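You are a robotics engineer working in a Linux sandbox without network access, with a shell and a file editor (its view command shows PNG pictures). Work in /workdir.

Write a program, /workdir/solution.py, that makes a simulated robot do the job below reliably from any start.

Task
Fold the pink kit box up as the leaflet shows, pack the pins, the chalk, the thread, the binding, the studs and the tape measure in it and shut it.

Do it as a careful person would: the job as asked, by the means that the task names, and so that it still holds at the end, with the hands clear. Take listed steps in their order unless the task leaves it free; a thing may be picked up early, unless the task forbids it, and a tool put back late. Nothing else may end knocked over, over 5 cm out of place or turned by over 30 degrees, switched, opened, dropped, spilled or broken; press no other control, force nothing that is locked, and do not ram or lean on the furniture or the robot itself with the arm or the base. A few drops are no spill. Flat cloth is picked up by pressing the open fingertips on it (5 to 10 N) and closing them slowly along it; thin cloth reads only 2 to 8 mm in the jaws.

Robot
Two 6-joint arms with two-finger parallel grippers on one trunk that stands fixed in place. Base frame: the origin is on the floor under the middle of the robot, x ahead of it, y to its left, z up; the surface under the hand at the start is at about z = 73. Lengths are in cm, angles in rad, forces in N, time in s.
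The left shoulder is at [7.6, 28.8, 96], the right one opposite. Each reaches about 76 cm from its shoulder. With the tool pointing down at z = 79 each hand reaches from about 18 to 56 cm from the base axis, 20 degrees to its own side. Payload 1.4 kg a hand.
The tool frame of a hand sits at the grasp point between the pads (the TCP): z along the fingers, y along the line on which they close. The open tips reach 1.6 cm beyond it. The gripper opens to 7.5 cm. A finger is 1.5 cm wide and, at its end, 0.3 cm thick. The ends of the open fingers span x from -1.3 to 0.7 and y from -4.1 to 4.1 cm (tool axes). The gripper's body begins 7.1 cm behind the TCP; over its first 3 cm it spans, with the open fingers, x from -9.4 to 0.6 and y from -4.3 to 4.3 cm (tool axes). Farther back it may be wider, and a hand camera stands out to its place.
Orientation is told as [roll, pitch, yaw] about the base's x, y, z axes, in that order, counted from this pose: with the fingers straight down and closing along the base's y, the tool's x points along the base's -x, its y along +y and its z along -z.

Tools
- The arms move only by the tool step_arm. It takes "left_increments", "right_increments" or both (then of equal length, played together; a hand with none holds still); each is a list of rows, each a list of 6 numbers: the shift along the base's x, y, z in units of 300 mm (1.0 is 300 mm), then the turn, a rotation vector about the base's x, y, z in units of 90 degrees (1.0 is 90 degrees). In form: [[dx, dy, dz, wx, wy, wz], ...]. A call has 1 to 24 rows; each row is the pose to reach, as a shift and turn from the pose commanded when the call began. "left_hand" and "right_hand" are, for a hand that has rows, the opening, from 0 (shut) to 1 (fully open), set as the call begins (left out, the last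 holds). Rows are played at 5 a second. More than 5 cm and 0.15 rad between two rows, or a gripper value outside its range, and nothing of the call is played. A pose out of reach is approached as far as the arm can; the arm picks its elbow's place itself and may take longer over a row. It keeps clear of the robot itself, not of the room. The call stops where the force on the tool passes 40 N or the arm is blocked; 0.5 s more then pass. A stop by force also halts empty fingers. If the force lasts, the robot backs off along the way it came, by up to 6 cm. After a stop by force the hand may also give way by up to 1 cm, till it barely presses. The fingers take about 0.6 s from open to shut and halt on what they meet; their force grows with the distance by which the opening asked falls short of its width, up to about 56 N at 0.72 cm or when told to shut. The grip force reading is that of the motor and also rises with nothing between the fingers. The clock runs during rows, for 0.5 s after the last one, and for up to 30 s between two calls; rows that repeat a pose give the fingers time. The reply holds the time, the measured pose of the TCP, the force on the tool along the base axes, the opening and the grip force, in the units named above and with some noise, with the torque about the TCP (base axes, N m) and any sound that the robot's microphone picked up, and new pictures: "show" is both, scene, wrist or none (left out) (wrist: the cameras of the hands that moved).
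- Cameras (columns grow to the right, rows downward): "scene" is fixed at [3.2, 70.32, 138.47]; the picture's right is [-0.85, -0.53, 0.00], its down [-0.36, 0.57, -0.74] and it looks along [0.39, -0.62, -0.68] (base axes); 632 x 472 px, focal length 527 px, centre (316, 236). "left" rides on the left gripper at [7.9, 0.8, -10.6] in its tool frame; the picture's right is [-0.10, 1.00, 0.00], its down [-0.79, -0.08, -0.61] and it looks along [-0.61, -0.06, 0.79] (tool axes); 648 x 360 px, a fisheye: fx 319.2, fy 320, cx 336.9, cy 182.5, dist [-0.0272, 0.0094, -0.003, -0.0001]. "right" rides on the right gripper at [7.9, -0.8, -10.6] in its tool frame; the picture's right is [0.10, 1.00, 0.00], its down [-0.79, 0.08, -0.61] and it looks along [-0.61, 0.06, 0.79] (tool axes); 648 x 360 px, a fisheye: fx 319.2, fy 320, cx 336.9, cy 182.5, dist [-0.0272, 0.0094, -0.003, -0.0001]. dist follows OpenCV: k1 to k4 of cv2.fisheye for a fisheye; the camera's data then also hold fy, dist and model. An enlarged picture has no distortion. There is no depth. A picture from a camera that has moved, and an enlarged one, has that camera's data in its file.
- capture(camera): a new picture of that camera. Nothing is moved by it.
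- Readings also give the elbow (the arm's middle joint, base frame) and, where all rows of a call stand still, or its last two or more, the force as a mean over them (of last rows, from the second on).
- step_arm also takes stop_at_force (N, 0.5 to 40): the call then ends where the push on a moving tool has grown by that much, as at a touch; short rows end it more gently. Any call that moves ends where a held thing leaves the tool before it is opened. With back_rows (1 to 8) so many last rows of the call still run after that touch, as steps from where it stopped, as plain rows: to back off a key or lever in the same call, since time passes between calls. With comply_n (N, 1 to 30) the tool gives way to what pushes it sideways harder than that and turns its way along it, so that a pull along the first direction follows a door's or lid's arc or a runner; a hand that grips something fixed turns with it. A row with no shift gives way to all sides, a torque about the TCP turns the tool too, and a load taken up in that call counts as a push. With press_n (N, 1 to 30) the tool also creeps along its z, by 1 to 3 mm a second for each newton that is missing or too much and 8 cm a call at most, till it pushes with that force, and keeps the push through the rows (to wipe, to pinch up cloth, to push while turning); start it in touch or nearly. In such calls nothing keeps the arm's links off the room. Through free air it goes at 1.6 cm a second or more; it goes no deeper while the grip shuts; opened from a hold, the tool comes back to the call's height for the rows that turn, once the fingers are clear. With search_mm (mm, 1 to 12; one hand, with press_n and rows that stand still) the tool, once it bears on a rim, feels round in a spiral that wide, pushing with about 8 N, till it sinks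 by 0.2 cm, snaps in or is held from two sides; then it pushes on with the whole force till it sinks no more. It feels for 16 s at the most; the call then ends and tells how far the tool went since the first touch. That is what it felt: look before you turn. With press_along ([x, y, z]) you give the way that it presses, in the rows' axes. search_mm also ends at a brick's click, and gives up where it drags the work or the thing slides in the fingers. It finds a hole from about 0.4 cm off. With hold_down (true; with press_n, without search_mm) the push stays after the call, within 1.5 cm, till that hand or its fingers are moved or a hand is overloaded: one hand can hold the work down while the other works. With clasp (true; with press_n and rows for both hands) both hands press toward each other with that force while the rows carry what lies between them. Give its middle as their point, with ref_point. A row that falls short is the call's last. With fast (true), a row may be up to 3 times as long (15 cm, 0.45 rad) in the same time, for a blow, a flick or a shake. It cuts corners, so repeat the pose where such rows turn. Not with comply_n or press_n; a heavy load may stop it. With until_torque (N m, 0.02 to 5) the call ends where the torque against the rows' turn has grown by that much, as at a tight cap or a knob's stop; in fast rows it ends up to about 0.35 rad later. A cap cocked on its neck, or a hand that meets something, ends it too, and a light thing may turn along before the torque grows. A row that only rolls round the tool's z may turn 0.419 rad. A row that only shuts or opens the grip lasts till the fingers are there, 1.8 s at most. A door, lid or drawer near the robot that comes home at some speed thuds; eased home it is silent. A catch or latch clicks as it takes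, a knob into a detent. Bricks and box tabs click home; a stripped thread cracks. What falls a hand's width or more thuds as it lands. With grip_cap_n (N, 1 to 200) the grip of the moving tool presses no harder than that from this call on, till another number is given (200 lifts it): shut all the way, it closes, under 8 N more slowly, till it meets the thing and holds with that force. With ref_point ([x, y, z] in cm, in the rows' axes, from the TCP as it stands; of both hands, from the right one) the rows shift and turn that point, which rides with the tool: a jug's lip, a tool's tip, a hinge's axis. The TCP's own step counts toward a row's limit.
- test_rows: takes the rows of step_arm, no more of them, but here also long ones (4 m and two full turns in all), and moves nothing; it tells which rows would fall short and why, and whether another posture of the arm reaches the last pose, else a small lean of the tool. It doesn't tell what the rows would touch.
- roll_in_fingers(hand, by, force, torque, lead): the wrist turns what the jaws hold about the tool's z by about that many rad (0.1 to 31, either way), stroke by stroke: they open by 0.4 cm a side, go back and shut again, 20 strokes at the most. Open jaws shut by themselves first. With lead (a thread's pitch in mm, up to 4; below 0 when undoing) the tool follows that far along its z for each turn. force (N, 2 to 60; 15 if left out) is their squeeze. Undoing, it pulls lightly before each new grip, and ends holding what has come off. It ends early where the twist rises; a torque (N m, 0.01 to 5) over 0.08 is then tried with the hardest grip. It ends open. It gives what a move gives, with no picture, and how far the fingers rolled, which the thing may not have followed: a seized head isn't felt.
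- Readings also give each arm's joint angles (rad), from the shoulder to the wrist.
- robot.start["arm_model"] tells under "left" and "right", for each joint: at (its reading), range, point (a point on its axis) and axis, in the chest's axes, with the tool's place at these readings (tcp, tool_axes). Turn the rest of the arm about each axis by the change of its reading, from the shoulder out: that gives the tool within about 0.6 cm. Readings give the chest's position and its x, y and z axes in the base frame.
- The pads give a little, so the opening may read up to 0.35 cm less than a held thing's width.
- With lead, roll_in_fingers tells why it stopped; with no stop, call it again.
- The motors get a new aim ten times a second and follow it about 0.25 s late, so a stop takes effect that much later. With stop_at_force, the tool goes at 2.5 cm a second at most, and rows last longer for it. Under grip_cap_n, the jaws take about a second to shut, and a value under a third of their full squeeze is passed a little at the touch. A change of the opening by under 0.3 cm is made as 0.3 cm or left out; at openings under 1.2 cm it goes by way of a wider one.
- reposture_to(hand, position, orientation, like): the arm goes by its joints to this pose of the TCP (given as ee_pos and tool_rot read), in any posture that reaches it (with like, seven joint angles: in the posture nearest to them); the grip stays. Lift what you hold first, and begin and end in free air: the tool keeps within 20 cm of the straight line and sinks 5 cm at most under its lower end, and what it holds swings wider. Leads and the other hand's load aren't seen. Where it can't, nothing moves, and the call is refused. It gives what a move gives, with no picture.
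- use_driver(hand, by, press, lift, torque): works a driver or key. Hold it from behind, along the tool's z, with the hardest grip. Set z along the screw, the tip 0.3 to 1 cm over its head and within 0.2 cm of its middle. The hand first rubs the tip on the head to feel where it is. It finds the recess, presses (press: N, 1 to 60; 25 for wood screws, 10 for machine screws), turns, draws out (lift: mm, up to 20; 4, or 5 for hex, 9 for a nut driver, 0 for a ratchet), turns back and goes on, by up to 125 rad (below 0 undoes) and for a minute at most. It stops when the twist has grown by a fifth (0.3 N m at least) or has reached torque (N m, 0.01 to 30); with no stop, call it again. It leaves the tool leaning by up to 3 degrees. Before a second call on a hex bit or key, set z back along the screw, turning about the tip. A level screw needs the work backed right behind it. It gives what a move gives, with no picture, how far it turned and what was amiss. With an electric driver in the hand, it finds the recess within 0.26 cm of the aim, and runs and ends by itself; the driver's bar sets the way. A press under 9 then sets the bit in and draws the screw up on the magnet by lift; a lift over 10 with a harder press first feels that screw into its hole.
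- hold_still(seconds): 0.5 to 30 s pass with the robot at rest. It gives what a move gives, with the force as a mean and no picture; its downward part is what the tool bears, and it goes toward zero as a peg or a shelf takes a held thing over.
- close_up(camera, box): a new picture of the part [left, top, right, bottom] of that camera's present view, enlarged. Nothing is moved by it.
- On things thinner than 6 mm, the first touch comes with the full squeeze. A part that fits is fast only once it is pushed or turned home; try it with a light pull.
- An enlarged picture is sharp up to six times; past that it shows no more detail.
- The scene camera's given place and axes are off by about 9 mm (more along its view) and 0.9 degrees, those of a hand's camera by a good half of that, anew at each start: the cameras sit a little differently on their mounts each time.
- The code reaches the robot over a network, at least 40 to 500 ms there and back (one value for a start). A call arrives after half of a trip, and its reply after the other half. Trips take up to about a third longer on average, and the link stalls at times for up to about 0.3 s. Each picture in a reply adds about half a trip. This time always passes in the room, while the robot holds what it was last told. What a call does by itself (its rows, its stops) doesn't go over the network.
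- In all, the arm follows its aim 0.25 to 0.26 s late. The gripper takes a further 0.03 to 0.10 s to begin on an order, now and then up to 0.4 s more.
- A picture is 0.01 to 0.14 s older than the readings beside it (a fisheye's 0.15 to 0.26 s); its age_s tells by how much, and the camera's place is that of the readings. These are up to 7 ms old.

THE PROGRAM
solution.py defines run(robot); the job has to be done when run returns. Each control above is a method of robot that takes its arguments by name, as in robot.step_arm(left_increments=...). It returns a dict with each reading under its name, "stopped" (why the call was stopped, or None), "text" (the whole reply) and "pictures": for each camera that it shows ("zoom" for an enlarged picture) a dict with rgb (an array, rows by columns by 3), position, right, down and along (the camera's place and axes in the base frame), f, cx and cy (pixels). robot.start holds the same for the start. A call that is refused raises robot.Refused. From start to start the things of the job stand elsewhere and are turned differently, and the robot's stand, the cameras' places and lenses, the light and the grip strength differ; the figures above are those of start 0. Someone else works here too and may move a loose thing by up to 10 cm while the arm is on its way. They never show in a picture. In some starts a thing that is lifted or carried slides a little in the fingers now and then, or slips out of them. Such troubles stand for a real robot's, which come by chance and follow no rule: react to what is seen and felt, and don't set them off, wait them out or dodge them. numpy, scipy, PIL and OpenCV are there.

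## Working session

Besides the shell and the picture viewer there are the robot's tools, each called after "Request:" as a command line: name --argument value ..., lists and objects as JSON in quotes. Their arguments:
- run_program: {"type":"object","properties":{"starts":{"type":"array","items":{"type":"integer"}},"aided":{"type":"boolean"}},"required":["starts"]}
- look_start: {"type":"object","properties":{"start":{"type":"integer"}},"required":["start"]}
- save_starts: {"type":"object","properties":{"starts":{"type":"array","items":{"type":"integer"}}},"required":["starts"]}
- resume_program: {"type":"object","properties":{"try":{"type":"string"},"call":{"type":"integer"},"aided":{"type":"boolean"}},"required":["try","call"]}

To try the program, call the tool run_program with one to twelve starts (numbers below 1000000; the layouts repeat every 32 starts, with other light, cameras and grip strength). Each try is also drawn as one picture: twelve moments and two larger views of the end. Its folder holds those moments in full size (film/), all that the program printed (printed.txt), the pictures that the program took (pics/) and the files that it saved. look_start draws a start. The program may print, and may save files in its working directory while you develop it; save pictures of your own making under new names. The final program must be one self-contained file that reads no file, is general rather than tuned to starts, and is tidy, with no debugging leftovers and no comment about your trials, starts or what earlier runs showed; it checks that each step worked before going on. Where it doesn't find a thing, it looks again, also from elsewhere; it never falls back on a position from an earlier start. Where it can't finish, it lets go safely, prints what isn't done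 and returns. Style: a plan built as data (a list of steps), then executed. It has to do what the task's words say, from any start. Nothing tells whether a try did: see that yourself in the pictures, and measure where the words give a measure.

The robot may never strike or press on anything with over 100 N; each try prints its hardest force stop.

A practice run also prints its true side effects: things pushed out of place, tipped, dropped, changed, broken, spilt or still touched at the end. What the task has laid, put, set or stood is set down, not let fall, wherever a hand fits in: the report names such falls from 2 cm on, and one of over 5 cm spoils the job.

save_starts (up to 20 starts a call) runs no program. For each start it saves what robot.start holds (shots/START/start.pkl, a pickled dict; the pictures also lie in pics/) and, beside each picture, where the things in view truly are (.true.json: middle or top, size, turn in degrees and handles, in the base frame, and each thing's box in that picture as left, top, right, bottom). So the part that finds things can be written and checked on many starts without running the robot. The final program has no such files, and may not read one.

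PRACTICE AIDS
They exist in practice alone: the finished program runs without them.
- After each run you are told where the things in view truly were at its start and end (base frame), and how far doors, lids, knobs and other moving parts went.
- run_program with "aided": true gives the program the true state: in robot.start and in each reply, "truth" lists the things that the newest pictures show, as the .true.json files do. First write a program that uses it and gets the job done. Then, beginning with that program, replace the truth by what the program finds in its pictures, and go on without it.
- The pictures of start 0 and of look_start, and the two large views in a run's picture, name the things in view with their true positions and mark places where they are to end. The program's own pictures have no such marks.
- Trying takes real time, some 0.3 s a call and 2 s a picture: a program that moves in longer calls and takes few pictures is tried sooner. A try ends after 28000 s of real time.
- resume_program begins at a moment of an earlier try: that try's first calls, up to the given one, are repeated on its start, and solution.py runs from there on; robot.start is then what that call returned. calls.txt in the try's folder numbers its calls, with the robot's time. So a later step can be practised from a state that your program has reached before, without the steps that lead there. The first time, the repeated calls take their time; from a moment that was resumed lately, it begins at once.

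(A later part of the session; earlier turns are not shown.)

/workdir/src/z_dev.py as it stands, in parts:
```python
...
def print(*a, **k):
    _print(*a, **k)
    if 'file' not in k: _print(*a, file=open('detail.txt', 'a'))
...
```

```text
truly, at the start (base frame, cm): pink kit box middle [37.2, 20.1, 73.1], turned -67.0 degrees; pins middle [42.0, -29.5, 74.8], turned -153.0 degrees; pink kit box inside top [37.3, 20.2, 73.3], turned -67.0 degrees; chalk middle [29.7, -24.9, 74.7], turned -163.0 degrees; thread middle [35.1, -12.9, 74.8], turned -149.0 degrees; binding middle [26.3, -16.6, 74.8], turned -160.0 degrees; studs middle [33.2, -33.2, 74.8], turned -157.0 degrees; tape measure middle [38.4, -21.3, 74.8], turned -157.0 degrees; pink kit box right front ear middle [32.4, 3.9, 73.1], turned to -0.0 degrees (shut 90.0, open 0.0); pink kit box inner wall middle [22.4, 13.8, 73.1], turned to -0.0 degrees (shut 90.0, open 0.0); pink kit box wall top middle [24.9, 14.9, 73.1], turned to -0.0 degrees (shut 90.0, open 0.0); small work board middle [34.2, -23.0, 73.4], turned -157.0 degrees; pink kit box front wall middle [27.4, 16.0, 73.1], turned to -0.0 degrees (shut 90.0, open 0.0); pink kit box right side middle [42.3, 8.1, 73.1], turned to 0.0 degrees (shut 90.0, open 0.0); pink kit box left front ear middle [22.2, 27.9, 73.1], turned to -0.0 degrees (shut 90.0, open 0.0); pink kit box right back ear middle [51.9, 12.2, 73.1], turned to 0.0 degrees (shut 90.0, open 0.0)
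truly, at the end (base frame, cm): pink kit box middle [34.1, 10.8, 73.1], turned -3.0 degrees; pink kit box back wall middle [34.5, 19.1, 75.6], turned to 87.4 degrees (shut 90.0, open 0.0); small work board middle [34.2, -23.0, 73.4], turned -157.0 degrees; pink kit box lid middle [34.1, 11.5, 77.8], turned to 93.6 degrees (shut 90.0, open 0.0); pink kit box left back ear middle [26.5, 19.0, 75.6], turned to 89.4 degrees (shut 90.0, open 0.0); pink kit box right lid wing middle [44.2, 10.7, 76.0], turned to 93.0 degrees (shut 90.0, open 0.0); pink kit box right side middle [44.7, 10.3, 75.6], turned to 89.8 degrees (shut 90.0, open 0.0); pink kit box left lid wing middle [24.0, 11.7, 76.0], turned to 91.9 degrees (shut 90.0, open 0.0); pink kit box wall top middle [33.7, 3.0, 78.0], turned to 83.4 degrees (shut 90.0, open 0.0); pink kit box left side middle [23.4, 11.3, 75.6], turned to 89.4 degrees (shut 90.0, open 0.0); pink kit box lid flap middle [33.7, 3.8, 75.7], turned to 86.1 degrees (shut 90.0, open 0.0); pink kit box inner wall middle [33.7, 3.3, 75.7], turned to 95.7 degrees (shut 90.0, open 0.0); pink kit box front wall middle [33.7, 2.6, 75.6], turned to 89.4 degrees (shut 90.0, open 0.0); pink kit box left front ear middle [26.0, 3.3, 75.6], turned to 89.6 degrees (shut 90.0, open 0.0)
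truly, parts that move: pink kit box right front ear turns from 90 (shut) to 0 (open) degrees: -0 at the start, -18.4 to 154.7 on the way, 89.6 at the end; pink kit box inner wall turns from 90 (shut) to 0 (open) degrees: -0 at the start, -0 to 127.1 on the way, 95.7 at the end; pink kit box wall top turns from 90 (shut) to 0 (open) degrees: -0 at the start, -1 to 84.5 on the way, 83.4 at the end; pink kit box front wall turns from 90 (shut) to 0 (open) degrees: -0 at the start, -0.5 to 90.7 on the way, 89.4 at the end; pink kit box right side turns from 90 (shut) to 0 (open) degrees: 0 at the start, 0 to 144.2 on the way, 89.8 at the end; pink kit box left front ear turns from 90 (shut) to 0 (open) degrees: -0 at the start, -13.4 to 147 on the way, 89.6 at the end; pink kit box right back ear turns from 90 (shut) to 0 (open) degrees: 0 at the start, -18.8 to 154.2 on the way, 89.4 at the end; pink kit box left back ear turns from 90 (shut) to 0 (open) degrees: 0 at the start, -13.7 to 147.6 on the way, 89.4 at the end
The box is folded, packed and shut.

start 184: the program ran to its end; ended at 1696 s after 665 calls; force stops 0; side effects: none; picture: runs/123_start184/film.png
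truly, at the start (base frame, cm): pink kit box middle [45.9, 25.7, 73.1], turned -22.0 degrees; pins middle [39.6, -14.9, 74.8], turned 17.0 degrees; pink kit box inside top [46.0, 25.9, 73.3], turned -22.0 degrees; chalk middle [51.0, -21.5, 74.7], turned 7.0 degrees; thread middle [43.6, -32.4, 74.8], turned 21.0 degrees; binding middle [53.0, -30.3, 74.8], turned 10.0 degrees; studs middle [49.0, -12.8, 74.8], turned 13.0 degrees; tape measure middle [41.8, -23.6, 74.8], turned 13.0 degrees; pink kit box inner wall middle [40.0, 10.8, 73.1], turned to -0.0 degrees (shut 90.0, open 0.0); pink kit box left front ear middle [29.8, 20.5, 73.1], turned to -0.0 degrees (shut 90.0, open 0.0); pink kit box wall top middle [41.0, 13.3, 73.1], turned to -0.0 degrees (shut 90.0, open 0.0); pink kit box front wall middle [42.0, 15.9, 73.1], turned to -0.0 degrees (shut 90.0, open 0.0); pink kit box left side middle [33.7, 30.5, 73.1], turned to 0.0 degrees (shut 90.0, open 0.0); pink kit box right front ear middle [54.1, 10.9, 73.1], turned to -0.0 degrees (shut 90.0, open 0.0); small work board middle [46.3, -22.6, 73.4], turned 13.0 degrees; pink kit box right side middle [58.0, 20.9, 73.1], turned to 0.0 degrees (shut 90.0, open 0.0)
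truly, at the end (base frame, cm): pink kit box middle [34.9, 13.2, 73.1], turned 0.0 degrees; pink kit box back wall middle [34.9, 21.4, 75.6], turned to 87.5 degrees (shut 90.0, open 0.0); pink kit box lid middle [34.9, 13.9, 77.7], turned to 94.0 degrees (shut 90.0, open 0.0); small work board middle [46.3, -22.6, 73.4], turned 13.0 degrees; pink kit box right lid wing middle [45.0, 13.6, 75.9], turned to 92.3 degrees (shut 90.0, open 0.0); pink kit box left back ear middle [26.9, 21.0, 75.6], turned to 89.4 degrees (shut 90.0, open 0.0); pink kit box right side middle [45.5, 13.1, 75.6], turned to 89.5 degrees (shut 90.0, open 0.0); pink kit box wall top middle [34.9, 5.3, 78.0], turned to 82.6 degrees (shut 90.0, open 0.0); pink kit box left lid wing middle [24.7, 13.6, 75.9], turned to 92.4 degrees (shut 90.0, open 0.0); pink kit box left side middle [24.2, 13.2, 75.6], turned to 89.5 degrees (shut 90.0, open 0.0); pink kit box inner wall middle [34.9, 5.7, 75.7], turned to 96.4 degrees (shut 90.0, open 0.0); pink kit box front wall middle [34.9, 5.0, 75.6], turned to 89.4 degrees (shut 90.0, open 0.0); pink kit box left front ear middle [27.1, 5.3, 75.6], turned to 89.6 degrees (shut 90.0, open 0.0)
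truly, parts that move: pink kit box inner wall turns from 90 (shut) to 0 (open) degrees: -0 at the start, -0 to 126.8 on the way, 96.4 at the end; pink kit box left front ear turns from 90 (shut) to 0 (open) degrees: -0 at the start, -18.2 to 147.7 on the way, 89.6 at the end; pink kit box wall top turns from 90 (shut) to 0 (open) degrees: -0 at the start, -1 to 83.9 on the way, 82.6 at the end; pink kit box front wall turns from 90 (shut) to 0 (open) degrees: -0 at the start, -0.2 to 90.6 on the way, 89.4 at the end; pink kit box left side turns from 90 (shut) to 0 (open) degrees: 0 at the start, 0 to 144 on the way, 89.5 at the end; pink kit box right front ear turns from 90 (shut) to 0 (open) degrees: -0 at the start, -19.4 to 154.5 on the way, 89.6 at the end; pink kit box right side turns from 90 (shut) to 0 (open) degrees: 0 at the start, 0 to 144.5 on the way, 89.5 at the end; pink kit box left back ear turns from 90 (shut) to 0 (open) degrees: 0 at the start, -18.5 to 143.2 on the way, 89.4 at the end
While folding the lid flap: the flap lies too flat
The box is folded, packed and shut.

start 185: the program ran to its end; ended at 1581 s after 633 calls; force stops 0; side effects: none; picture: runs/123_start185/film.png
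truly, at the start (base frame, cm): pink kit box middle [48.5, 24.7, 73.1], turned 155.0 degrees; pins middle [53.0, -18.1, 74.8], turned -58.0 degrees; pink kit box inside top [48.5, 24.5, 73.3], turned 155.0 degrees; chalk middle [49.6, -30.8, 74.7], turned -68.0 degrees; thread middle [37.1, -26.6, 74.8], turned -54.0 degrees; binding middle [41.6, -35.1, 74.8], turned -65.0 degrees; studs middle [57.5, -26.6, 74.8], turned -62.0 degrees; tape measure middle [45.1, -22.5, 74.8], turned -62.0 degrees; pink kit box right lid wing middle [28.8, 10.8, 73.1], turned to 0.0 degrees (shut 90.0, open 0.0); pink kit box lid flap middle [35.8, -2.7, 73.1], turned to 0.0 degrees (shut 90.0, open 0.0); pink kit box lid middle [39.9, 6.0, 73.1], turned to 0.0 degrees (shut 90.0, open 0.0); small work board middle [47.3, -26.6, 73.4], turned -62.0 degrees; pink kit box right back ear middle [32.3, 20.6, 73.1], turned to 0.0 degrees (shut 90.0, open 0.0); pink kit box back wall middle [44.1, 15.1, 73.1], turned to -0.0 degrees (shut 90.0, open 0.0); pink kit box left lid wing middle [50.7, 0.6, 73.1], turned to 0.0 degrees (shut 90.0, open 0.0); pink kit box right side middle [36.7, 30.2, 73.1], turned to 0.0 degrees (shut 90.0, open 0.0)
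truly, at the end (base frame, cm): pink kit box middle [32.4, 17.7, 73.1], turned 8.0 degrees; pink kit box lid middle [32.3, 18.4, 77.8], turned to 93.8 degrees (shut 90.0, open 0.0); pink kit box back wall middle [31.2, 25.9, 75.6], turned to 87.5 degrees (shut 90.0, open 0.0); pink kit box right side middle [43.0, 19.3, 75.6], turned to 89.6 degrees (shut 90.0, open 0.0); small work board middle [47.3, -26.6, 73.4], turned -62.0 degrees; pink kit box wall top middle [33.5, 10.0, 78.0], turned to 81.7 degrees (shut 90.0, open 0.0); pink kit box left back ear middle [23.4, 24.4, 75.6], turned to 89.6 degrees (shut 90.0, open 0.0); pink kit box inner wall middle [33.5, 10.3, 75.7], turned to 97.3 degrees (shut 90.0, open 0.0); pink kit box front wall middle [33.6, 9.6, 75.6], turned to 89.5 degrees (shut 90.0, open 0.0); pink kit box left lid wing middle [22.3, 16.7, 75.9], turned to 92.4 degrees (shut 90.0, open 0.0); pink kit box left side middle [21.8, 16.2, 75.6], turned to 89.4 degrees (shut 90.0, open 0.0)
truly, parts that move: pink kit box right lid wing turns from 90 (shut) to 0 (open) degrees: 0 at the start, 0 to 156.4 on the way, 92.8 at the end; pink kit box lid flap turns from 90 (shut) to 0 (open) degrees: 0 at the start, 0 to 100.8 on the way, 85.9 at the end; pink kit box lid turns from 90 (shut) to 0 (open) degrees: 0 at the start, -0.2 to 93.8 on the way, 93.8 at the end; pink kit box right back ear turns from 90 (shut) to 0 (open) degrees: 0 at the start, -17.4 to 154.1 on the way, 89.5 at the end; pink kit box back wall turns from 90 (shut) to 0 (open) degrees: -0 at the start, -1.4 to 90.5 on the way, 87.5 at the end; pink kit box left lid wing turns from 90 (shut) to 0 (open) degrees: 0 at the start, 0 to 156.2 on the way, 92.4 at the end; pink kit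 box right side turns from 90 (shut) to 0 (open) degrees: 0 at the start, 0 to 143.6 on the way, 89.6 at the end; pink kit box right front ear turns from 90 (shut) to 0 (open) degrees: -0 at the start, -17.1 to 154.7 on the way, 89.6 at the end
While turning in the left back ear: the arm fell short
The box is folded, packed and shut.

start 186: the program ran to its end; ended at 1819 s after 721 calls; force stops 0; side effects: none; picture: runs/123_start186/film.png
truly, at the start (base frame, cm): pink kit box middle [38.6, 23.3, 73.1], turned 47.0 degrees; pins middle [39.6, -26.9, 74.8], turned 171.0 degrees; pink kit box inside top [38.5, 23.5, 73.3], turned 47.0 degrees; chalk middle [32.3, -16.0, 74.7], turned 161.0 degrees; thread middle [43.7, -9.4, 74.8], turned 175.0 degrees; binding middle [34.4, -7.2, 74.8], turned 164.0 degrees; studs middle [30.3, -24.7, 74.8], turned 167.0 degrees; tape measure middle [41.5, -18.1, 74.8], turned 167.0 degrees; small work board middle [37.0, -17.1, 73.4], turned 167.0 degrees; pink kit box left side middle [29.7, 13.8, 73.1], turned to 0.0 degrees (shut 90.0, open 0.0); pink kit box left front ear middle [37.5, 6.5, 73.1], turned to -0.0 degrees (shut 90.0, open 0.0); pink kit box left back ear middle [22.0, 21.1, 73.1], turned to 0.0 degrees (shut 90.0, open 0.0); pink kit box front wall middle [46.3, 16.1, 73.1], turned to -0.0 degrees (shut 90.0, open 0.0); pink kit box wall top middle [48.3, 14.2, 73.1], turned to -0.0 degrees (shut 90.0, open 0.0); pink kit box inner wall middle [50.3, 12.4, 73.1], turned to -0.0 degrees (shut 90.0, open 0.0); pink kit box back wall middle [30.9, 30.6, 73.1], turned to -0.0 degrees (shut 90.0, open 0.0)
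truly, at the end (base frame, cm): pink kit box middle [36.7, 11.6, 73.1], turned 10.0 degrees; pink kit box back wall middle [35.2, 19.7, 75.6], turned to 87.5 degrees (shut 90.0, open 0.0); pink kit box lid middle [36.6, 12.3, 77.7], turned to 94.5 degrees (shut 90.0, open 0.0); pink kit box right lid wing middle [46.6, 13.8, 75.8], turned to 92.7 degrees (shut 90.0, open 0.0); small work board middle [37.0, -17.1, 73.4], turned 167.0 degrees; pink kit box right side middle [47.2, 13.5, 75.6], turned to 90.9 degrees (shut 90.0, open 0.0); pink kit box left back ear middle [27.5, 17.9, 75.6], turned to 89.4 degrees (shut 90.0, open 0.0); pink kit box wall top middle [38.1, 3.9, 78.0], turned to 83.9 degrees (shut 90.0, open 0.0); pink kit box left lid wing middle [26.7, 10.2, 75.8], turned to 92.2 degrees (shut 90.0, open 0.0); pink kit box left side middle [26.2, 9.7, 75.6], turned to 89.6 degrees (shut 90.0, open 0.0); pink kit box inner wall middle [38.0, 4.2, 75.7], turned to 95.2 degrees (shut 90.0, open 0.0); pink kit box front wall middle [38.2, 3.5, 75.6], turned to 89.4 degrees (shut 90.0, open 0.0)
truly, parts that move: pink kit box left side turns from 90 (shut) to 0 (open) degrees: 0 at the start, 0 to 143.7 on the way, 89.6 at the end; pink kit box left front ear turns from 90 (shut) to 0 (open) degrees: -0 at the start, -17.4 to 147.8 on the way, 89.6 at the end; pink kit box left back ear turns from 90 (shut) to 0 (open) degrees: 0 at the start, -17.7 to 144.1 on the way, 89.4 at the end; pink kit box front wall turns from 90 (shut) to 0 (open) degrees: -0 at the start, -0.2 to 90.6 on the way, 89.4 at the end; pink kit box wall top turns from 90 (shut) to 0 (open) degrees: -0 at the start, -0.8 to 85.9 on the way, 83.9 at the end; pink kit box inner wall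 turns from 90 (shut) to 0 (open) degrees: -0 at the start, -0 to 128.2 on the way, 95.2 at the end; pink kit box back wall turns from 90 (shut) to 0 (open) degrees: -0 at the start, -1.7 to 90.5 on the way, 87.5 at the end; pink kit box right side turns from 90 (shut) to 0 (open) degrees: 0 at the start, 0 to 145.7 on the way, 90.9 at the end
While folding the lid flap: the flap lies too flat
While packing the chalk: the chalk lay elsewhere
The box is folded, packed and shut.

start 187: the program ran to its end; ended at 1653 s after 690 calls; force stops 0; side effects: none; picture: runs/123_start187/film.png
truly, at the start (base frame, cm): pink kit box middle [37.6, 18.6, 73.1], turned 8.0 degrees; pins middle [59.8, -19.9, 74.8], turned -94.0 degrees; pink kit box inside top [37.6, 18.8, 73.3], turned 8.0 degrees; chalk middle [49.5, -28.1, 74.7], turned -104.0 degrees; thread middle [41.9, -17.4, 74.8], turned -90.0 degrees; binding middle [40.6, -26.9, 74.8], turned -101.0 degrees; studs middle [58.4, -29.4, 74.8], turned -98.0 degrees; tape measure middle [50.8, -18.8, 74.8], turned -98.0 degrees; pink kit box left front ear middle [26.1, 6.2, 73.1], turned to -0.0 degrees (shut 90.0, open 0.0); pink kit box front wall middle [39.0, 8.1, 73.1], turned to -0.0 degrees (shut 90.0, open 0.0); pink kit box wall top middle [39.4, 5.4, 73.1], turned to -0.0 degrees (shut 90.0, open 0.0); pink kit box inner wall middle [39.7, 2.7, 73.1], turned to -0.0 degrees (shut 90.0, open 0.0); pink kit box left side middle [24.7, 16.9, 73.1], turned to 0.0 degrees (shut 90.0, open 0.0); small work board middle [50.2, -23.4, 73.4], turned -98.0 degrees; pink kit box left back ear middle [23.3, 27.3, 73.1], turned to 0.0 degrees (shut 90.0, open 0.0); pink kit box right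 front ear middle [52.0, 9.7, 73.1], turned to -0.0 degrees (shut 90.0, open 0.0)
truly, at the end (base frame, cm): pink kit box middle [35.1, 14.6, 73.1], turned 4.0 degrees; pink kit box back wall middle [34.6, 22.9, 75.6], turned to 87.5 degrees (shut 90.0, open 0.0); pink kit box lid middle [35.1, 15.3, 77.7], turned to 94.2 degrees (shut 90.0, open 0.0); pink kit box right lid wing middle [45.1, 15.7, 75.9], turned to 93.0 degrees (shut 90.0, open 0.0); pink kit box left back ear middle [26.7, 21.9, 75.6], turned to 89.4 degrees (shut 90.0, open 0.0); pink kit box right side middle [45.7, 15.3, 75.6], turned to 89.5 degrees (shut 90.0, open 0.0); small work board middle [50.2, -23.4, 73.4], turned -98.0 degrees; pink kit box wall top middle [35.6, 6.8, 78.0], turned to 81.9 degrees (shut 90.0, open 0.0); pink kit box left lid wing middle [25.0, 14.4, 75.9], turned to 92.5 degrees (shut 90.0, open 0.0); pink kit box left side middle [24.4, 13.9, 75.6], turned to 89.6 degrees (shut 90.0, open 0.0); pink kit box inner wall middle [35.6, 7.1, 75.7], turned to 97.2 degrees (shut 90.0, open 0.0); pink kit box front wall middle [35.6, 6.4, 75.6], turned to 89.5 degrees (shut 90.0, open 0.0)
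truly, parts that move: pink kit box left front ear turns from 90 (shut) to 0 (open) degrees: -0 at the start, -17.9 to 147.6 on the way, 89.6 at the end; pink kit box front wall turns from 90 (shut) to 0 (open) degrees: -0 at the start, -0.2 to 90.6 on the way, 89.5 at the end; pink kit box wall top turns from 90 (shut) to 0 (open) degrees: -0 at the start, -1 to 83.1 on the way, 81.9 at the end; pink kit box inner wall turns from 90 (shut) to 0 (open) degrees: -0 at the start, -0 to 126.5 on the way, 97.2 at the end; pink kit box left side turns from 90 (shut) to 0 (open) degrees: 0 at the start, 0 to 143.9 on the way, 89.6 at the end; pink kit box left back ear turns from 90 (shut) to 0 (open) degrees: 0 at the start, -18.3 to 145.7 on the way, 89.4 at the end; pink kit box right front ear turns from 90 (shut) to 0 (open) degrees: -0 at the start, -22.4 to 154.1 on the way, 89.6 at the end; pink kit box back wall turns from 90 (shut) to 0 (open) degrees: -0 at the start, -1.3 to 90.5 on the way, 87.5 at the end
The box is folded, packed and shut.

start 188: the program ran to its end; ended at 1965 s after 704 calls; force stops 0; side effects: none; picture: runs/123_start188/film.png
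truly, at the start (base frame, cm): pink kit box middle [32.7, 8.0, 73.1], turned -87.0 degrees; pins middle [40.3, -15.1, 74.8], turned -32.0 degrees; pink kit box inside top [32.9, 8.1, 73.3], turned -87.0 degrees; chalk middle [42.8, -28.0, 74.7], turned -42.0 degrees; thread middle [29.7, -29.7, 74.8], turned -28.0 degrees; binding middle [37.5, -35.3, 74.8], turned -39.0 degrees; studs middle [48.1, -20.7, 74.8], turned -36.0 degrees; tape measure middle [35.2, -22.5, 74.8], turned -36.0 degrees; pink kit box front wall middle [22.2, 7.4, 73.1], turned to -0.0 degrees (shut 90.0, open 0.0); pink kit box right front ear middle [22.8, -5.6, 73.1], turned to -0.0 degrees (shut 90.0, open 0.0); pink kit box wall top middle [19.4, 7.3, 73.1], turned to -0.0 degrees (shut 90.0, open 0.0); pink kit box right side middle [33.5, -5.0, 73.1], turned to 0.0 degrees (shut 90.0, open 0.0); pink kit box inner wall middle [16.7, 7.1, 73.1], turned to -0.0 degrees (shut 90.0, open 0.0); pink kit box back wall middle [43.3, 8.7, 73.1], turned to -0.0 degrees (shut 90.0, open 0.0); pink kit box right back ear middle [44.0, -4.4, 73.1], turned to 0.0 degrees (shut 90.0, open 0.0); small work board middle [38.9, -25.2, 73.4], turned -36.0 degrees
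truly, at the end (base frame, cm): pink kit box middle [34.0, 7.6, 73.1], turned -8.0 degrees; small work board middle [38.9, -25.2, 73.4], turned -36.0 degrees; pink kit box back wall middle [35.1, 15.8, 75.6], turned to 87.5 degrees (shut 90.0, open 0.0); pink kit box left back ear middle [27.2, 16.5, 75.6], turned to 89.6 degrees (shut 90.0, open 0.0); pink kit box lid middle [34.1, 8.3, 77.7], turned to 94.2 degrees (shut 90.0, open 0.0); pink kit box right lid wing middle [44.1, 6.7, 75.9], turned to 93.2 degrees (shut 90.0, open 0.0); pink kit box right side middle [44.6, 6.2, 75.6], turned to 89.7 degrees (shut 90.0, open 0.0); pink kit box left lid wing middle [24.0, 9.4, 75.9], turned to 92.0 degrees (shut 90.0, open 0.0); pink kit box left side middle [23.5, 9.1, 75.6], turned to 89.5 degrees (shut 90.0, open 0.0); pink kit box wall top middle [33.0, -0.2, 78.0], turned to 81.3 degrees (shut 90.0, open 0.0); pink kit box front wall middle [32.9, -0.5, 75.6], turned to 89.5 degrees (shut 90.0, open 0.0); pink kit box inner wall middle [33.0, 0.2, 75.7], turned to 97.8 degrees (shut 90.0, open 0.0)
truly, parts that move: pink kit box front wall turns from 90 (shut) to 0 (open) degrees: -0 at the start, -0.2 to 90.6 on the way, 89.5 at the end; pink kit box right front ear turns from 90 (shut) to 0 (open) degrees: -0 at the start, -19.7 to 154.7 on the way, 89.6 at the end; pink kit box wall top turns from 90 (shut) to 0 (open) degrees: -0 at the start, -0.7 to 82.5 on the way, 81.3 at the end; pink kit box right side turns from 90 (shut) to 0 (open) degrees: 0 at the start, 0 to 144.6 on the way, 89.7 at the end; pink kit box inner wall turns from 90 (shut) to 0 (open) degrees: -0 at the start, -0 to 127.4 on the way, 97.8 at the end; pink kit box back wall turns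 from 90 (shut) to 0 (open) degrees: -0 at the start, -1.6 to 90.5 on the way, 87.5 at the end; pink kit box right back ear turns from 90 (shut) to 0 (open) degrees: 0 at the start, -20.1 to 154.4 on the way, 89.4 at the end; pink kit box left back ear turns from 90 (shut) to 0 (open) degrees: 0 at the start, -16.7 to 147.3 on the way, 89.6 at the end
While folding the left side: the flap lies too flat
The box is folded, packed and shut.

start 189: the program ran to its end; ended at 1667 s after 633 calls; force stops 0; side effects: none; picture: runs/123_start189/film.png
truly, at the start (base frame, cm): pink kit box middle [31.6, 20.5, 73.1], turned -62.0 degrees; pins middle [53.9, -11.5, 74.8], turned -88.0 degrees; pink kit box inside top [31.7, 20.6, 73.3], turned -62.0 degrees; chalk middle [44.6, -20.8, 74.7], turned -98.0 degrees; thread middle [36.0, -10.9, 74.8], turned -84.0 degrees; binding middle [35.6, -20.5, 74.8], turned -95.0 degrees; studs middle [53.6, -21.1, 74.8], turned -92.0 degrees; tape measure middle [44.9, -11.4, 74.8], turned -92.0 degrees; pink kit box right front ear middle [28.1, 4.0, 73.1], turned to -0.0 degrees (shut 90.0, open 0.0); pink kit box right side middle [37.6, 9.0, 73.1], turned to 0.0 degrees (shut 90.0, open 0.0); pink kit box front wall middle [22.2, 15.6, 73.1], turned to -0.0 degrees (shut 90.0, open 0.0); pink kit box wall top middle [19.8, 14.3, 73.1], turned to -0.0 degrees (shut 90.0, open 0.0); pink kit box right back ear middle [46.9, 13.9, 73.1], turned to 0.0 degrees (shut 90.0, open 0.0); pink kit box inner wall middle [17.4, 13.1, 73.1], turned to -0.0 degrees (shut 90.0, open 0.0); pink kit box back wall middle [40.9, 25.5, 73.1], turned to -0.0 degrees (shut 90.0, open 0.0); small work board middle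 [44.8, -16.0, 73.4], turned -92.0 degrees
truly, at the end (base frame, cm): pink kit box middle [33.2, 7.7, 73.1], turned 1.0 degrees; pink kit box back wall middle [33.1, 16.0, 75.6], turned to 87.4 degrees (shut 90.0, open 0.0); pink kit box lid middle [33.2, 8.4, 77.8], turned to 93.6 degrees (shut 90.0, open 0.0); small work board middle [44.8, -16.0, 73.4], turned -92.0 degrees; pink kit box left back ear middle [25.2, 15.4, 75.6], turned to 89.4 degrees (shut 90.0, open 0.0); pink kit box right lid wing middle [43.3, 8.2, 76.0], turned to 92.4 degrees (shut 90.0, open 0.0); pink kit box right side middle [43.9, 7.8, 75.6], turned to 90.0 degrees (shut 90.0, open 0.0); pink kit box left lid wing middle [23.1, 8.0, 76.0], turned to 92.3 degrees (shut 90.0, open 0.0); pink kit box wall top middle [33.3, -0.2, 78.0], turned to 82.6 degrees (shut 90.0, open 0.0); pink kit box left side middle [22.5, 7.6, 75.6], turned to 89.4 degrees (shut 90.0, open 0.0); pink kit box lid flap middle [33.3, 0.7, 75.7], turned to 86.1 degrees (shut 90.0, open 0.0); pink kit box inner wall middle [33.3, 0.2, 75.7], turned to 96.4 degrees (shut 90.0, open 0.0); pink kit box front wall middle [33.3, -0.5, 75.6], turned to 89.4 degrees (shut 90.0, open 0.0)
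truly, parts that move: pink kit box right front ear turns from 90 (shut) to 0 (open) degrees: -0 at the start, -18 to 153.7 on the way, 89.6 at the end; pink kit box right side turns from 90 (shut) to 0 (open) degrees: 0 at the start, 0 to 144 on the way, 90 at the end; pink kit box front wall turns from 90 (shut) to 0 (open) degrees: -0 at the start, -0.3 to 90.6 on the way, 89.4 at the end; pink kit box wall top turns from 90 (shut) to 0 (open) degrees: -0 at the start, -1.2 to 84.1 on the way, 82.6 at the end; pink kit box right back ear turns from 90 (shut) to 0 (open) degrees: 0 at the start, -18.3 to 154.7 on the way, 89.4 at the end; pink kit box inner wall turns from 90 (shut) to 0 (open) degrees: -0 at the start, -0 to 126.7 on the way, 96.4 at the end; pink kit box back wall turns from 90 (shut) to 0 (open) degrees: -0 at the start, -2.9 to 90.5 on the way, 87.4 at the end; pink kit box left back ear turns from 90 (shut) to 0 (open) degrees: 0 at the start, -19.8 to 146.6 on the way, 89.4 at the end
The box is folded, packed and shut.

start 190: the program ran to its end; ended at 1733 s after 627 calls; force stops 0; side effects: none; picture: runs/123_start190/film.png
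truly, at the start (base frame, cm): pink kit box middle [33.2, 21.5, 73.1], turned -18.0 degrees; pins middle [38.9, -26.4, 74.8], turned 120.0 degrees; pink kit box inside top [33.2, 21.6, 73.3], turned -18.0 degrees; chalk middle [42.7, -13.8, 74.7], turned 110.0 degrees; thread middle [55.0, -18.4, 74.8], turned 124.0 degrees; binding middle [50.7, -9.8, 74.8], turned 113.0 degrees; studs middle [34.6, -17.8, 74.8], turned 116.0 degrees; tape measure middle [46.8, -22.2, 74.8], turned 116.0 degrees; pink kit box wall top middle [29.0, 8.8, 73.1], turned to -0.0 degrees (shut 90.0, open 0.0); pink kit box front wall middle [29.9, 11.4, 73.1], turned to -0.0 degrees (shut 90.0, open 0.0); pink kit box inner wall middle [28.2, 6.2, 73.1], turned to -0.0 degrees (shut 90.0, open 0.0); pink kit box right front ear middle [42.2, 7.2, 73.1], turned to -0.0 degrees (shut 90.0, open 0.0); small work board middle [44.8, -18.1, 73.4], turned 116.0 degrees; pink kit box right side middle [45.6, 17.4, 73.1], turned to 0.0 degrees (shut 90.0, open 0.0); pink kit box left front ear middle [17.4, 15.3, 73.1], turned to -0.0 degrees (shut 90.0, open 0.0); pink kit box left side middle [20.7, 25.5, 73.1], turned to 0.0 degrees (shut 90.0, open 0.0)
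truly, at the end (base frame, cm): pink kit box middle [34.6, 6.4, 73.1], turned 4.0 degrees; pink kit box back wall middle [34.0, 14.7, 75.6], turned to 87.5 degrees (shut 90.0, open 0.0); small work board middle [44.8, -18.1, 73.4], turned 116.0 degrees; pink kit box lid middle [34.5, 7.1, 77.7], turned to 94.4 degrees (shut 90.0, open 0.0); pink kit box left back ear middle [26.1, 13.7, 75.6], turned to 89.6 degrees (shut 90.0, open 0.0); pink kit box right lid wing middle [44.6, 7.5, 75.8], turned to 92.4 degrees (shut 90.0, open 0.0); pink kit box right side middle [45.2, 7.1, 75.6], turned to 89.8 degrees (shut 90.0, open 0.0); pink kit box wall top middle [35.1, -1.4, 78.0], turned to 81.9 degrees (shut 90.0, open 0.0); pink kit box left lid wing middle [24.4, 6.2, 75.8], turned to 91.9 degrees (shut 90.0, open 0.0); pink kit box front wall middle [35.1, -1.8, 75.6], turned to 89.5 degrees (shut 90.0, open 0.0); pink kit box left side middle [23.9, 5.7, 75.6], turned to 89.6 degrees (shut 90.0, open 0.0); pink kit box inner wall middle [35.0, -1.1, 75.7], turned to 97.2 degrees (shut 90.0, open 0.0); pink kit box left front ear middle [27.3, -1.9, 75.6], turned to 89.6 degrees (shut 90.0, open 0.0)
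truly, parts that move: pink kit box wall top turns from 90 (shut) to 0 (open) degrees: -0 at the start, -0.9 to 83.2 on the way, 81.9 at the end; pink kit box front wall turns from 90 (shut) to 0 (open) degrees: -0 at the start, -0.2 to 90.7 on the way, 89.5 at the end; pink kit box inner wall turns from 90 (shut) to 0 (open) degrees: -0 at the start, -0.1 to 127 on the way, 97.2 at the end; pink kit box right front ear turns from 90 (shut) to 0 (open) degrees: -0 at the start, -18.8 to 154.7 on the way, 89.6 at the end; pink kit box right side turns from 90 (shut) to 0 (open) degrees: 0 at the start, 0 to 144.3 on the way, 89.8 at the end; pink kit box left front ear turns from 90 (shut) to 0 (open) degrees: -0 at the start, -18 to 147.4 on the way, 89.6 at the end; pink kit box left side turns from 90 (shut) to 0 (open) degrees: 0 at the start, 0 to 143.9 on the way, 89.6 at the end; pink kit box back wall turns from 90 (shut) to 0 (open) degrees: -0 at the start, -1.1 to 90.5 on the way, 87.5 at the end
The box is folded, packed and shut.

start 191: the program ran to its end; ended at 1667 s after 671 calls; force stops 1, the hardest at 40 N; side effects: none; picture: runs/123_start191/film.png
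truly, at the start (base frame, cm): pink kit box middle [34.6, 14.7, 73.1], turned -63.0 degrees; pins middle [32.1, -23.9, 74.8], turned 107.0 degrees; pink kit box inside top [34.7, 14.7, 73.3], turned -63.0 degrees; chalk middle [38.7, -12.5, 74.7], turned 97.0 degrees; thread middle [49.7, -19.8, 74.8], turned 111.0 degrees; binding middle [47.5, -10.4, 74.8], turned 100.0 degrees; studs middle [30.0, -14.5, 74.8], turned 103.0 degrees; tape measure middle [40.9, -21.6, 74.8], turned 103.0 degrees; pink kit box front wall middle [25.1, 9.9, 73.1], turned to -0.0 degrees (shut 90.0, open 0.0); pink kit box wall top middle [22.7, 8.7, 73.1], turned to -0.0 degrees (shut 90.0, open 0.0); pink kit box inner wall middle [20.3, 7.5, 73.1], turned to -0.0 degrees (shut 90.0, open 0.0); pink kit box right side middle [40.4, 3.0, 73.1], turned to 0.0 degrees (shut 90.0, open 0.0); pink kit box right front ear middle [30.8, -1.8, 73.1], turned to -0.0 degrees (shut 90.0, open 0.0); pink kit box back wall middle [44.0, 19.4, 73.1], turned to -0.0 degrees (shut 90.0, open 0.0); pink kit box left side middle [28.7, 26.3, 73.1], turned to 0.0 degrees (shut 90.0, open 0.0); pink kit box left front ear middle [19.1, 21.5, 73.1], turned to -0.0 degrees (shut 90.0, open 0.0)
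truly, at the end (base frame, cm): pink kit box middle [34.1, 6.9, 73.1], turned 6.0 degrees; small work board middle [39.8, -17.1, 73.4], turned 103.0 degrees; pink kit box back wall middle [33.3, 15.1, 75.6], turned to 87.5 degrees (shut 90.0, open 0.0); pink kit box lid middle [34.1, 7.6, 77.8], turned to 93.9 degrees (shut 90.0, open 0.0); pink kit box right lid wing middle [44.1, 8.4, 75.9], turned to 93.0 degrees (shut 90.0, open 0.0); pink kit box left back ear middle [25.4, 13.8, 75.6], turned to 89.4 degrees (shut 90.0, open 0.0); pink kit box right side middle [44.7, 8.0, 75.6], turned to 90.1 degrees (shut 90.0, open 0.0); pink kit box wall top middle [35.0, -1.0, 78.0], turned to 83.4 degrees (shut 90.0, open 0.0); pink kit box front wall middle [35.0, -1.3, 75.6], turned to 89.4 degrees (shut 90.0, open 0.0); pink kit box left lid wing middle [24.0, 6.2, 75.9], turned to 92.1 degrees (shut 90.0, open 0.0); pink kit box inner wall middle [34.9, -0.6, 75.7], turned to 95.7 degrees (shut 90.0, open 0.0); pink kit box lid flap middle [34.9, -0.1, 75.6], turned to 85.8 degrees (shut 90.0, open 0.0); pink kit box left side middle [23.5, 5.7, 75.6], turned to 89.4 degrees (shut 90.0, open 0.0)
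truly, parts that move: pink kit box front wall turns from 90 (shut) to 0 (open) degrees: -0 at the start, -0.2 to 90.7 on the way, 89.4 at the end; pink kit box wall top turns from 90 (shut) to 0 (open) degrees: -0 at the start, -0.9 to 84.6 on the way, 83.4 at the end; pink kit box inner wall turns from 90 (shut) to 0 (open) degrees: -0 at the start, -0.1 to 126.1 on the way, 95.7 at the end; pink kit box right side turns from 90 (shut) to 0 (open) degrees: 0 at the start, 0 to 144.8 on the way, 90.1 at the end; pink kit box right front ear turns from 90 (shut) to 0 (open) degrees: -0 at the start, -20.1 to 154.6 on the way, 89.6 at the end; pink kit box back wall turns from 90 (shut) to 0 (open) degrees: -0 at the start, -1.1 to 90.5 on the way, 87.5 at the end; pink kit box left side turns from 90 (shut) to 0 (open) degrees: 0 at the start, 0 to 143 on the way, 89.4 at the end; pink kit box left front ear turns from 90 (shut) to 0 (open) degrees: -0 at the start, -14.6 to 146.8 on the way, 89.6 at the end
While lifting the left wing: stopped in row 8 (left hand): the force on the tool passed its limit at 40 N (the readings are from after the stop); the commanded pose is now the measured one
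The box is folded, packed and shut.
```

```bash
cd /workdir && cmp solution.py bak/final_123.py && ls runs/123_start180 runs/123_start180/film && python3 -c "
from PIL import Image
print(Image.open('/workdir/runs/123_start180/film.png').size)"
```

```text
runs/123_start180:
calls.txt
film
film.png
pics
printed.txt
solution.py

runs/123_start180/film:
00_0s.png
01_53s.png
02_107s.png
03_223s.png
04_344s.png
05_531s.png
06_808s.png
07_985s.png
08_1157s.png
09_1360s.png
10_1530s.png
11_1657s.png
(1280, 1000)
```

View /workdir/runs/123_start180/film.png

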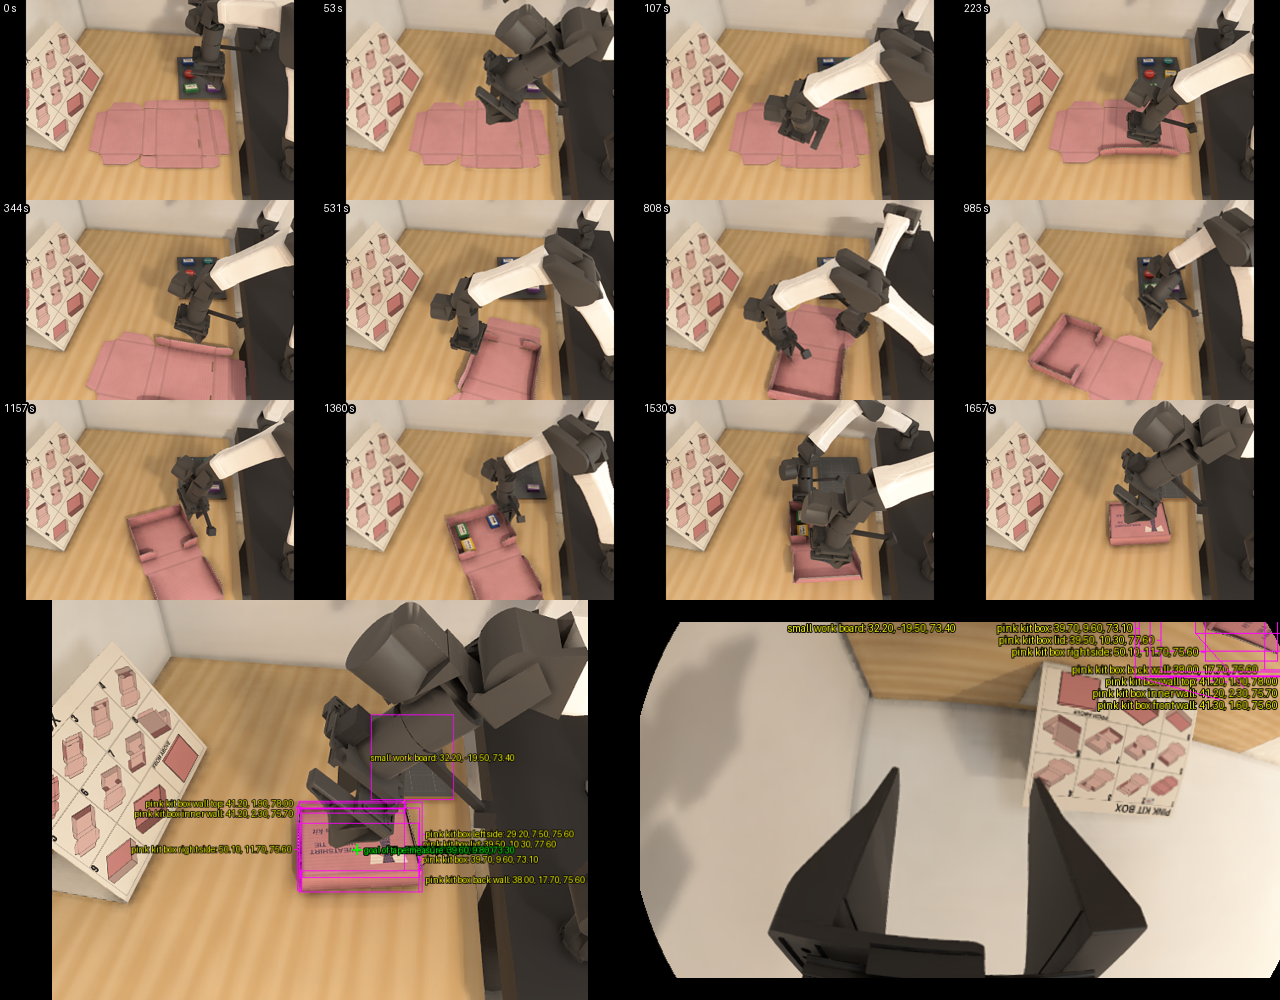

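```bash
cd /workdir && ls runs/123_start180/pics | wc -l && ls runs/123_start180/pics | tail -30 | tr '\n' ' '; echo; tail -75 runs/123_start180/calls.txt | cut -c1-90 | grep -n capture; cat pz
```

```text
296
633_right.json 633_right.png 638_right.json 638_right.png 639_right.json 639_right.png 641_right.json 641_right.png 645_left.json 645_left.png 656_left.json 656_left.png 657_scene.json 657_scene.png 666_right.json 666_right.png 667_scene.json 667_scene.png 670_right.json 670_right.png 680_right.json 680_right.png 681_scene.json 681_scene.png 700_right.json 700_right.png 701_left.json 701_left.png 702_scene.json 702_scene.png 
3:586 1476.5 s capture
8:591 1483.2 s capture
9:592 1483.5 s capture
11:594 1488.7 s capture
15:598 1497.1 s capture
25:608 1529.4 s capture
26:609 1529.6 s capture
35:618 1566.0 s capture
36:619 1566.2 s capture
39:622 1572.6 s capture
49:632 1595.4 s capture
50:633 1595.6 s capture
69:652 1644.6 s capture
70:653 1644.8 s capture
71:654 1645.0 s capture
#!/usr/bin/env python3
# pz FILE... : tile any pictures into /tmp/a.png (2 or 3 a row)
import sys,cv2,os,numpy as np
if os.path.exists('/tmp/a.png'): os.remove('/tmp/a.png')
ims=[]; n=int(os.environ.get('N',2)); W=int(os.environ.get('S',640))
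for f in sys.argv[1:]:
    i=cv2.imread(f); H=W*3//4; s=min(W/i.shape[1],H/len(i)); i=cv2.resize(i,None,fx=s,fy=s,interpolation=cv2.INTER_AREA)[:H,:W]; i=cv2.copyMakeBorder(i,0,H-len(i),0,W-i.shape[1],0); cv2.putText(i,f.split('/')[-1][:-4],(5,20),0,.6,(0,255,0),2); ims.append(i)
ims+=[0*ims[0]]*(-len(ims)%n); cv2.imwrite('/tmp/a.png',np.vstack([np.hstack(ims[i:i+n]) for i in range(0,len(ims),n)]))
```

```bash
cd /workdir && cat > fin <<'EOF'
#!/usr/bin/env python3
# fin RUN : per start the scene picture before the lid is lifted and the last right-hand picture -> /tmp/packed.png, /tmp/shut.png
import sys,glob,cv2,numpy as np,os
def tile(items,name,n=4,W=420,H=300):
    ims=[]
    for f,label in items:
        i=cv2.imread(f); s=min(W/i.shape[1],H/len(i)); i=cv2.resize(i,None,fx=s,fy=s,interpolation=cv2.INTER_AREA)[:H,:W]
        i=cv2.copyMakeBorder(i,0,H-len(i),0,W-i.shape[1],0); cv2.putText(i,label,(5,20),0,.6,(0,255,0),2); ims.append(i)
    ims+=[0*ims[0]]*(-len(ims)%n); cv2.imwrite(name,np.vstack([np.hstack(ims[i:i+n]) for i in range(0,len(ims),n)]))
P,S,C=[],[],[]
for d in sorted(glob.glob(f'runs/{sys.argv[1]}_start*')):
    pics=sorted(glob.glob(d+'/pics/*.png'),key=lambda f:int(os.path.basename(f).split('_')[0])); label=d.split('start')[1]
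    right=[f for f in pics if 'right' in f]; scene=[f for f in pics if 'scene' in f]
    P.append((right[-int(os.environ.get('K',5))],label)); S.append((right[-1],label)); C.append((scene[-1],label))
tile(P,'/tmp/packed.png',3,560,312); tile(S,'/tmp/shut.png',3,560,312); tile(C,'/tmp/scene.png')
EOF
chmod +x fin && ./fin 123
```

```text
(no output)
```

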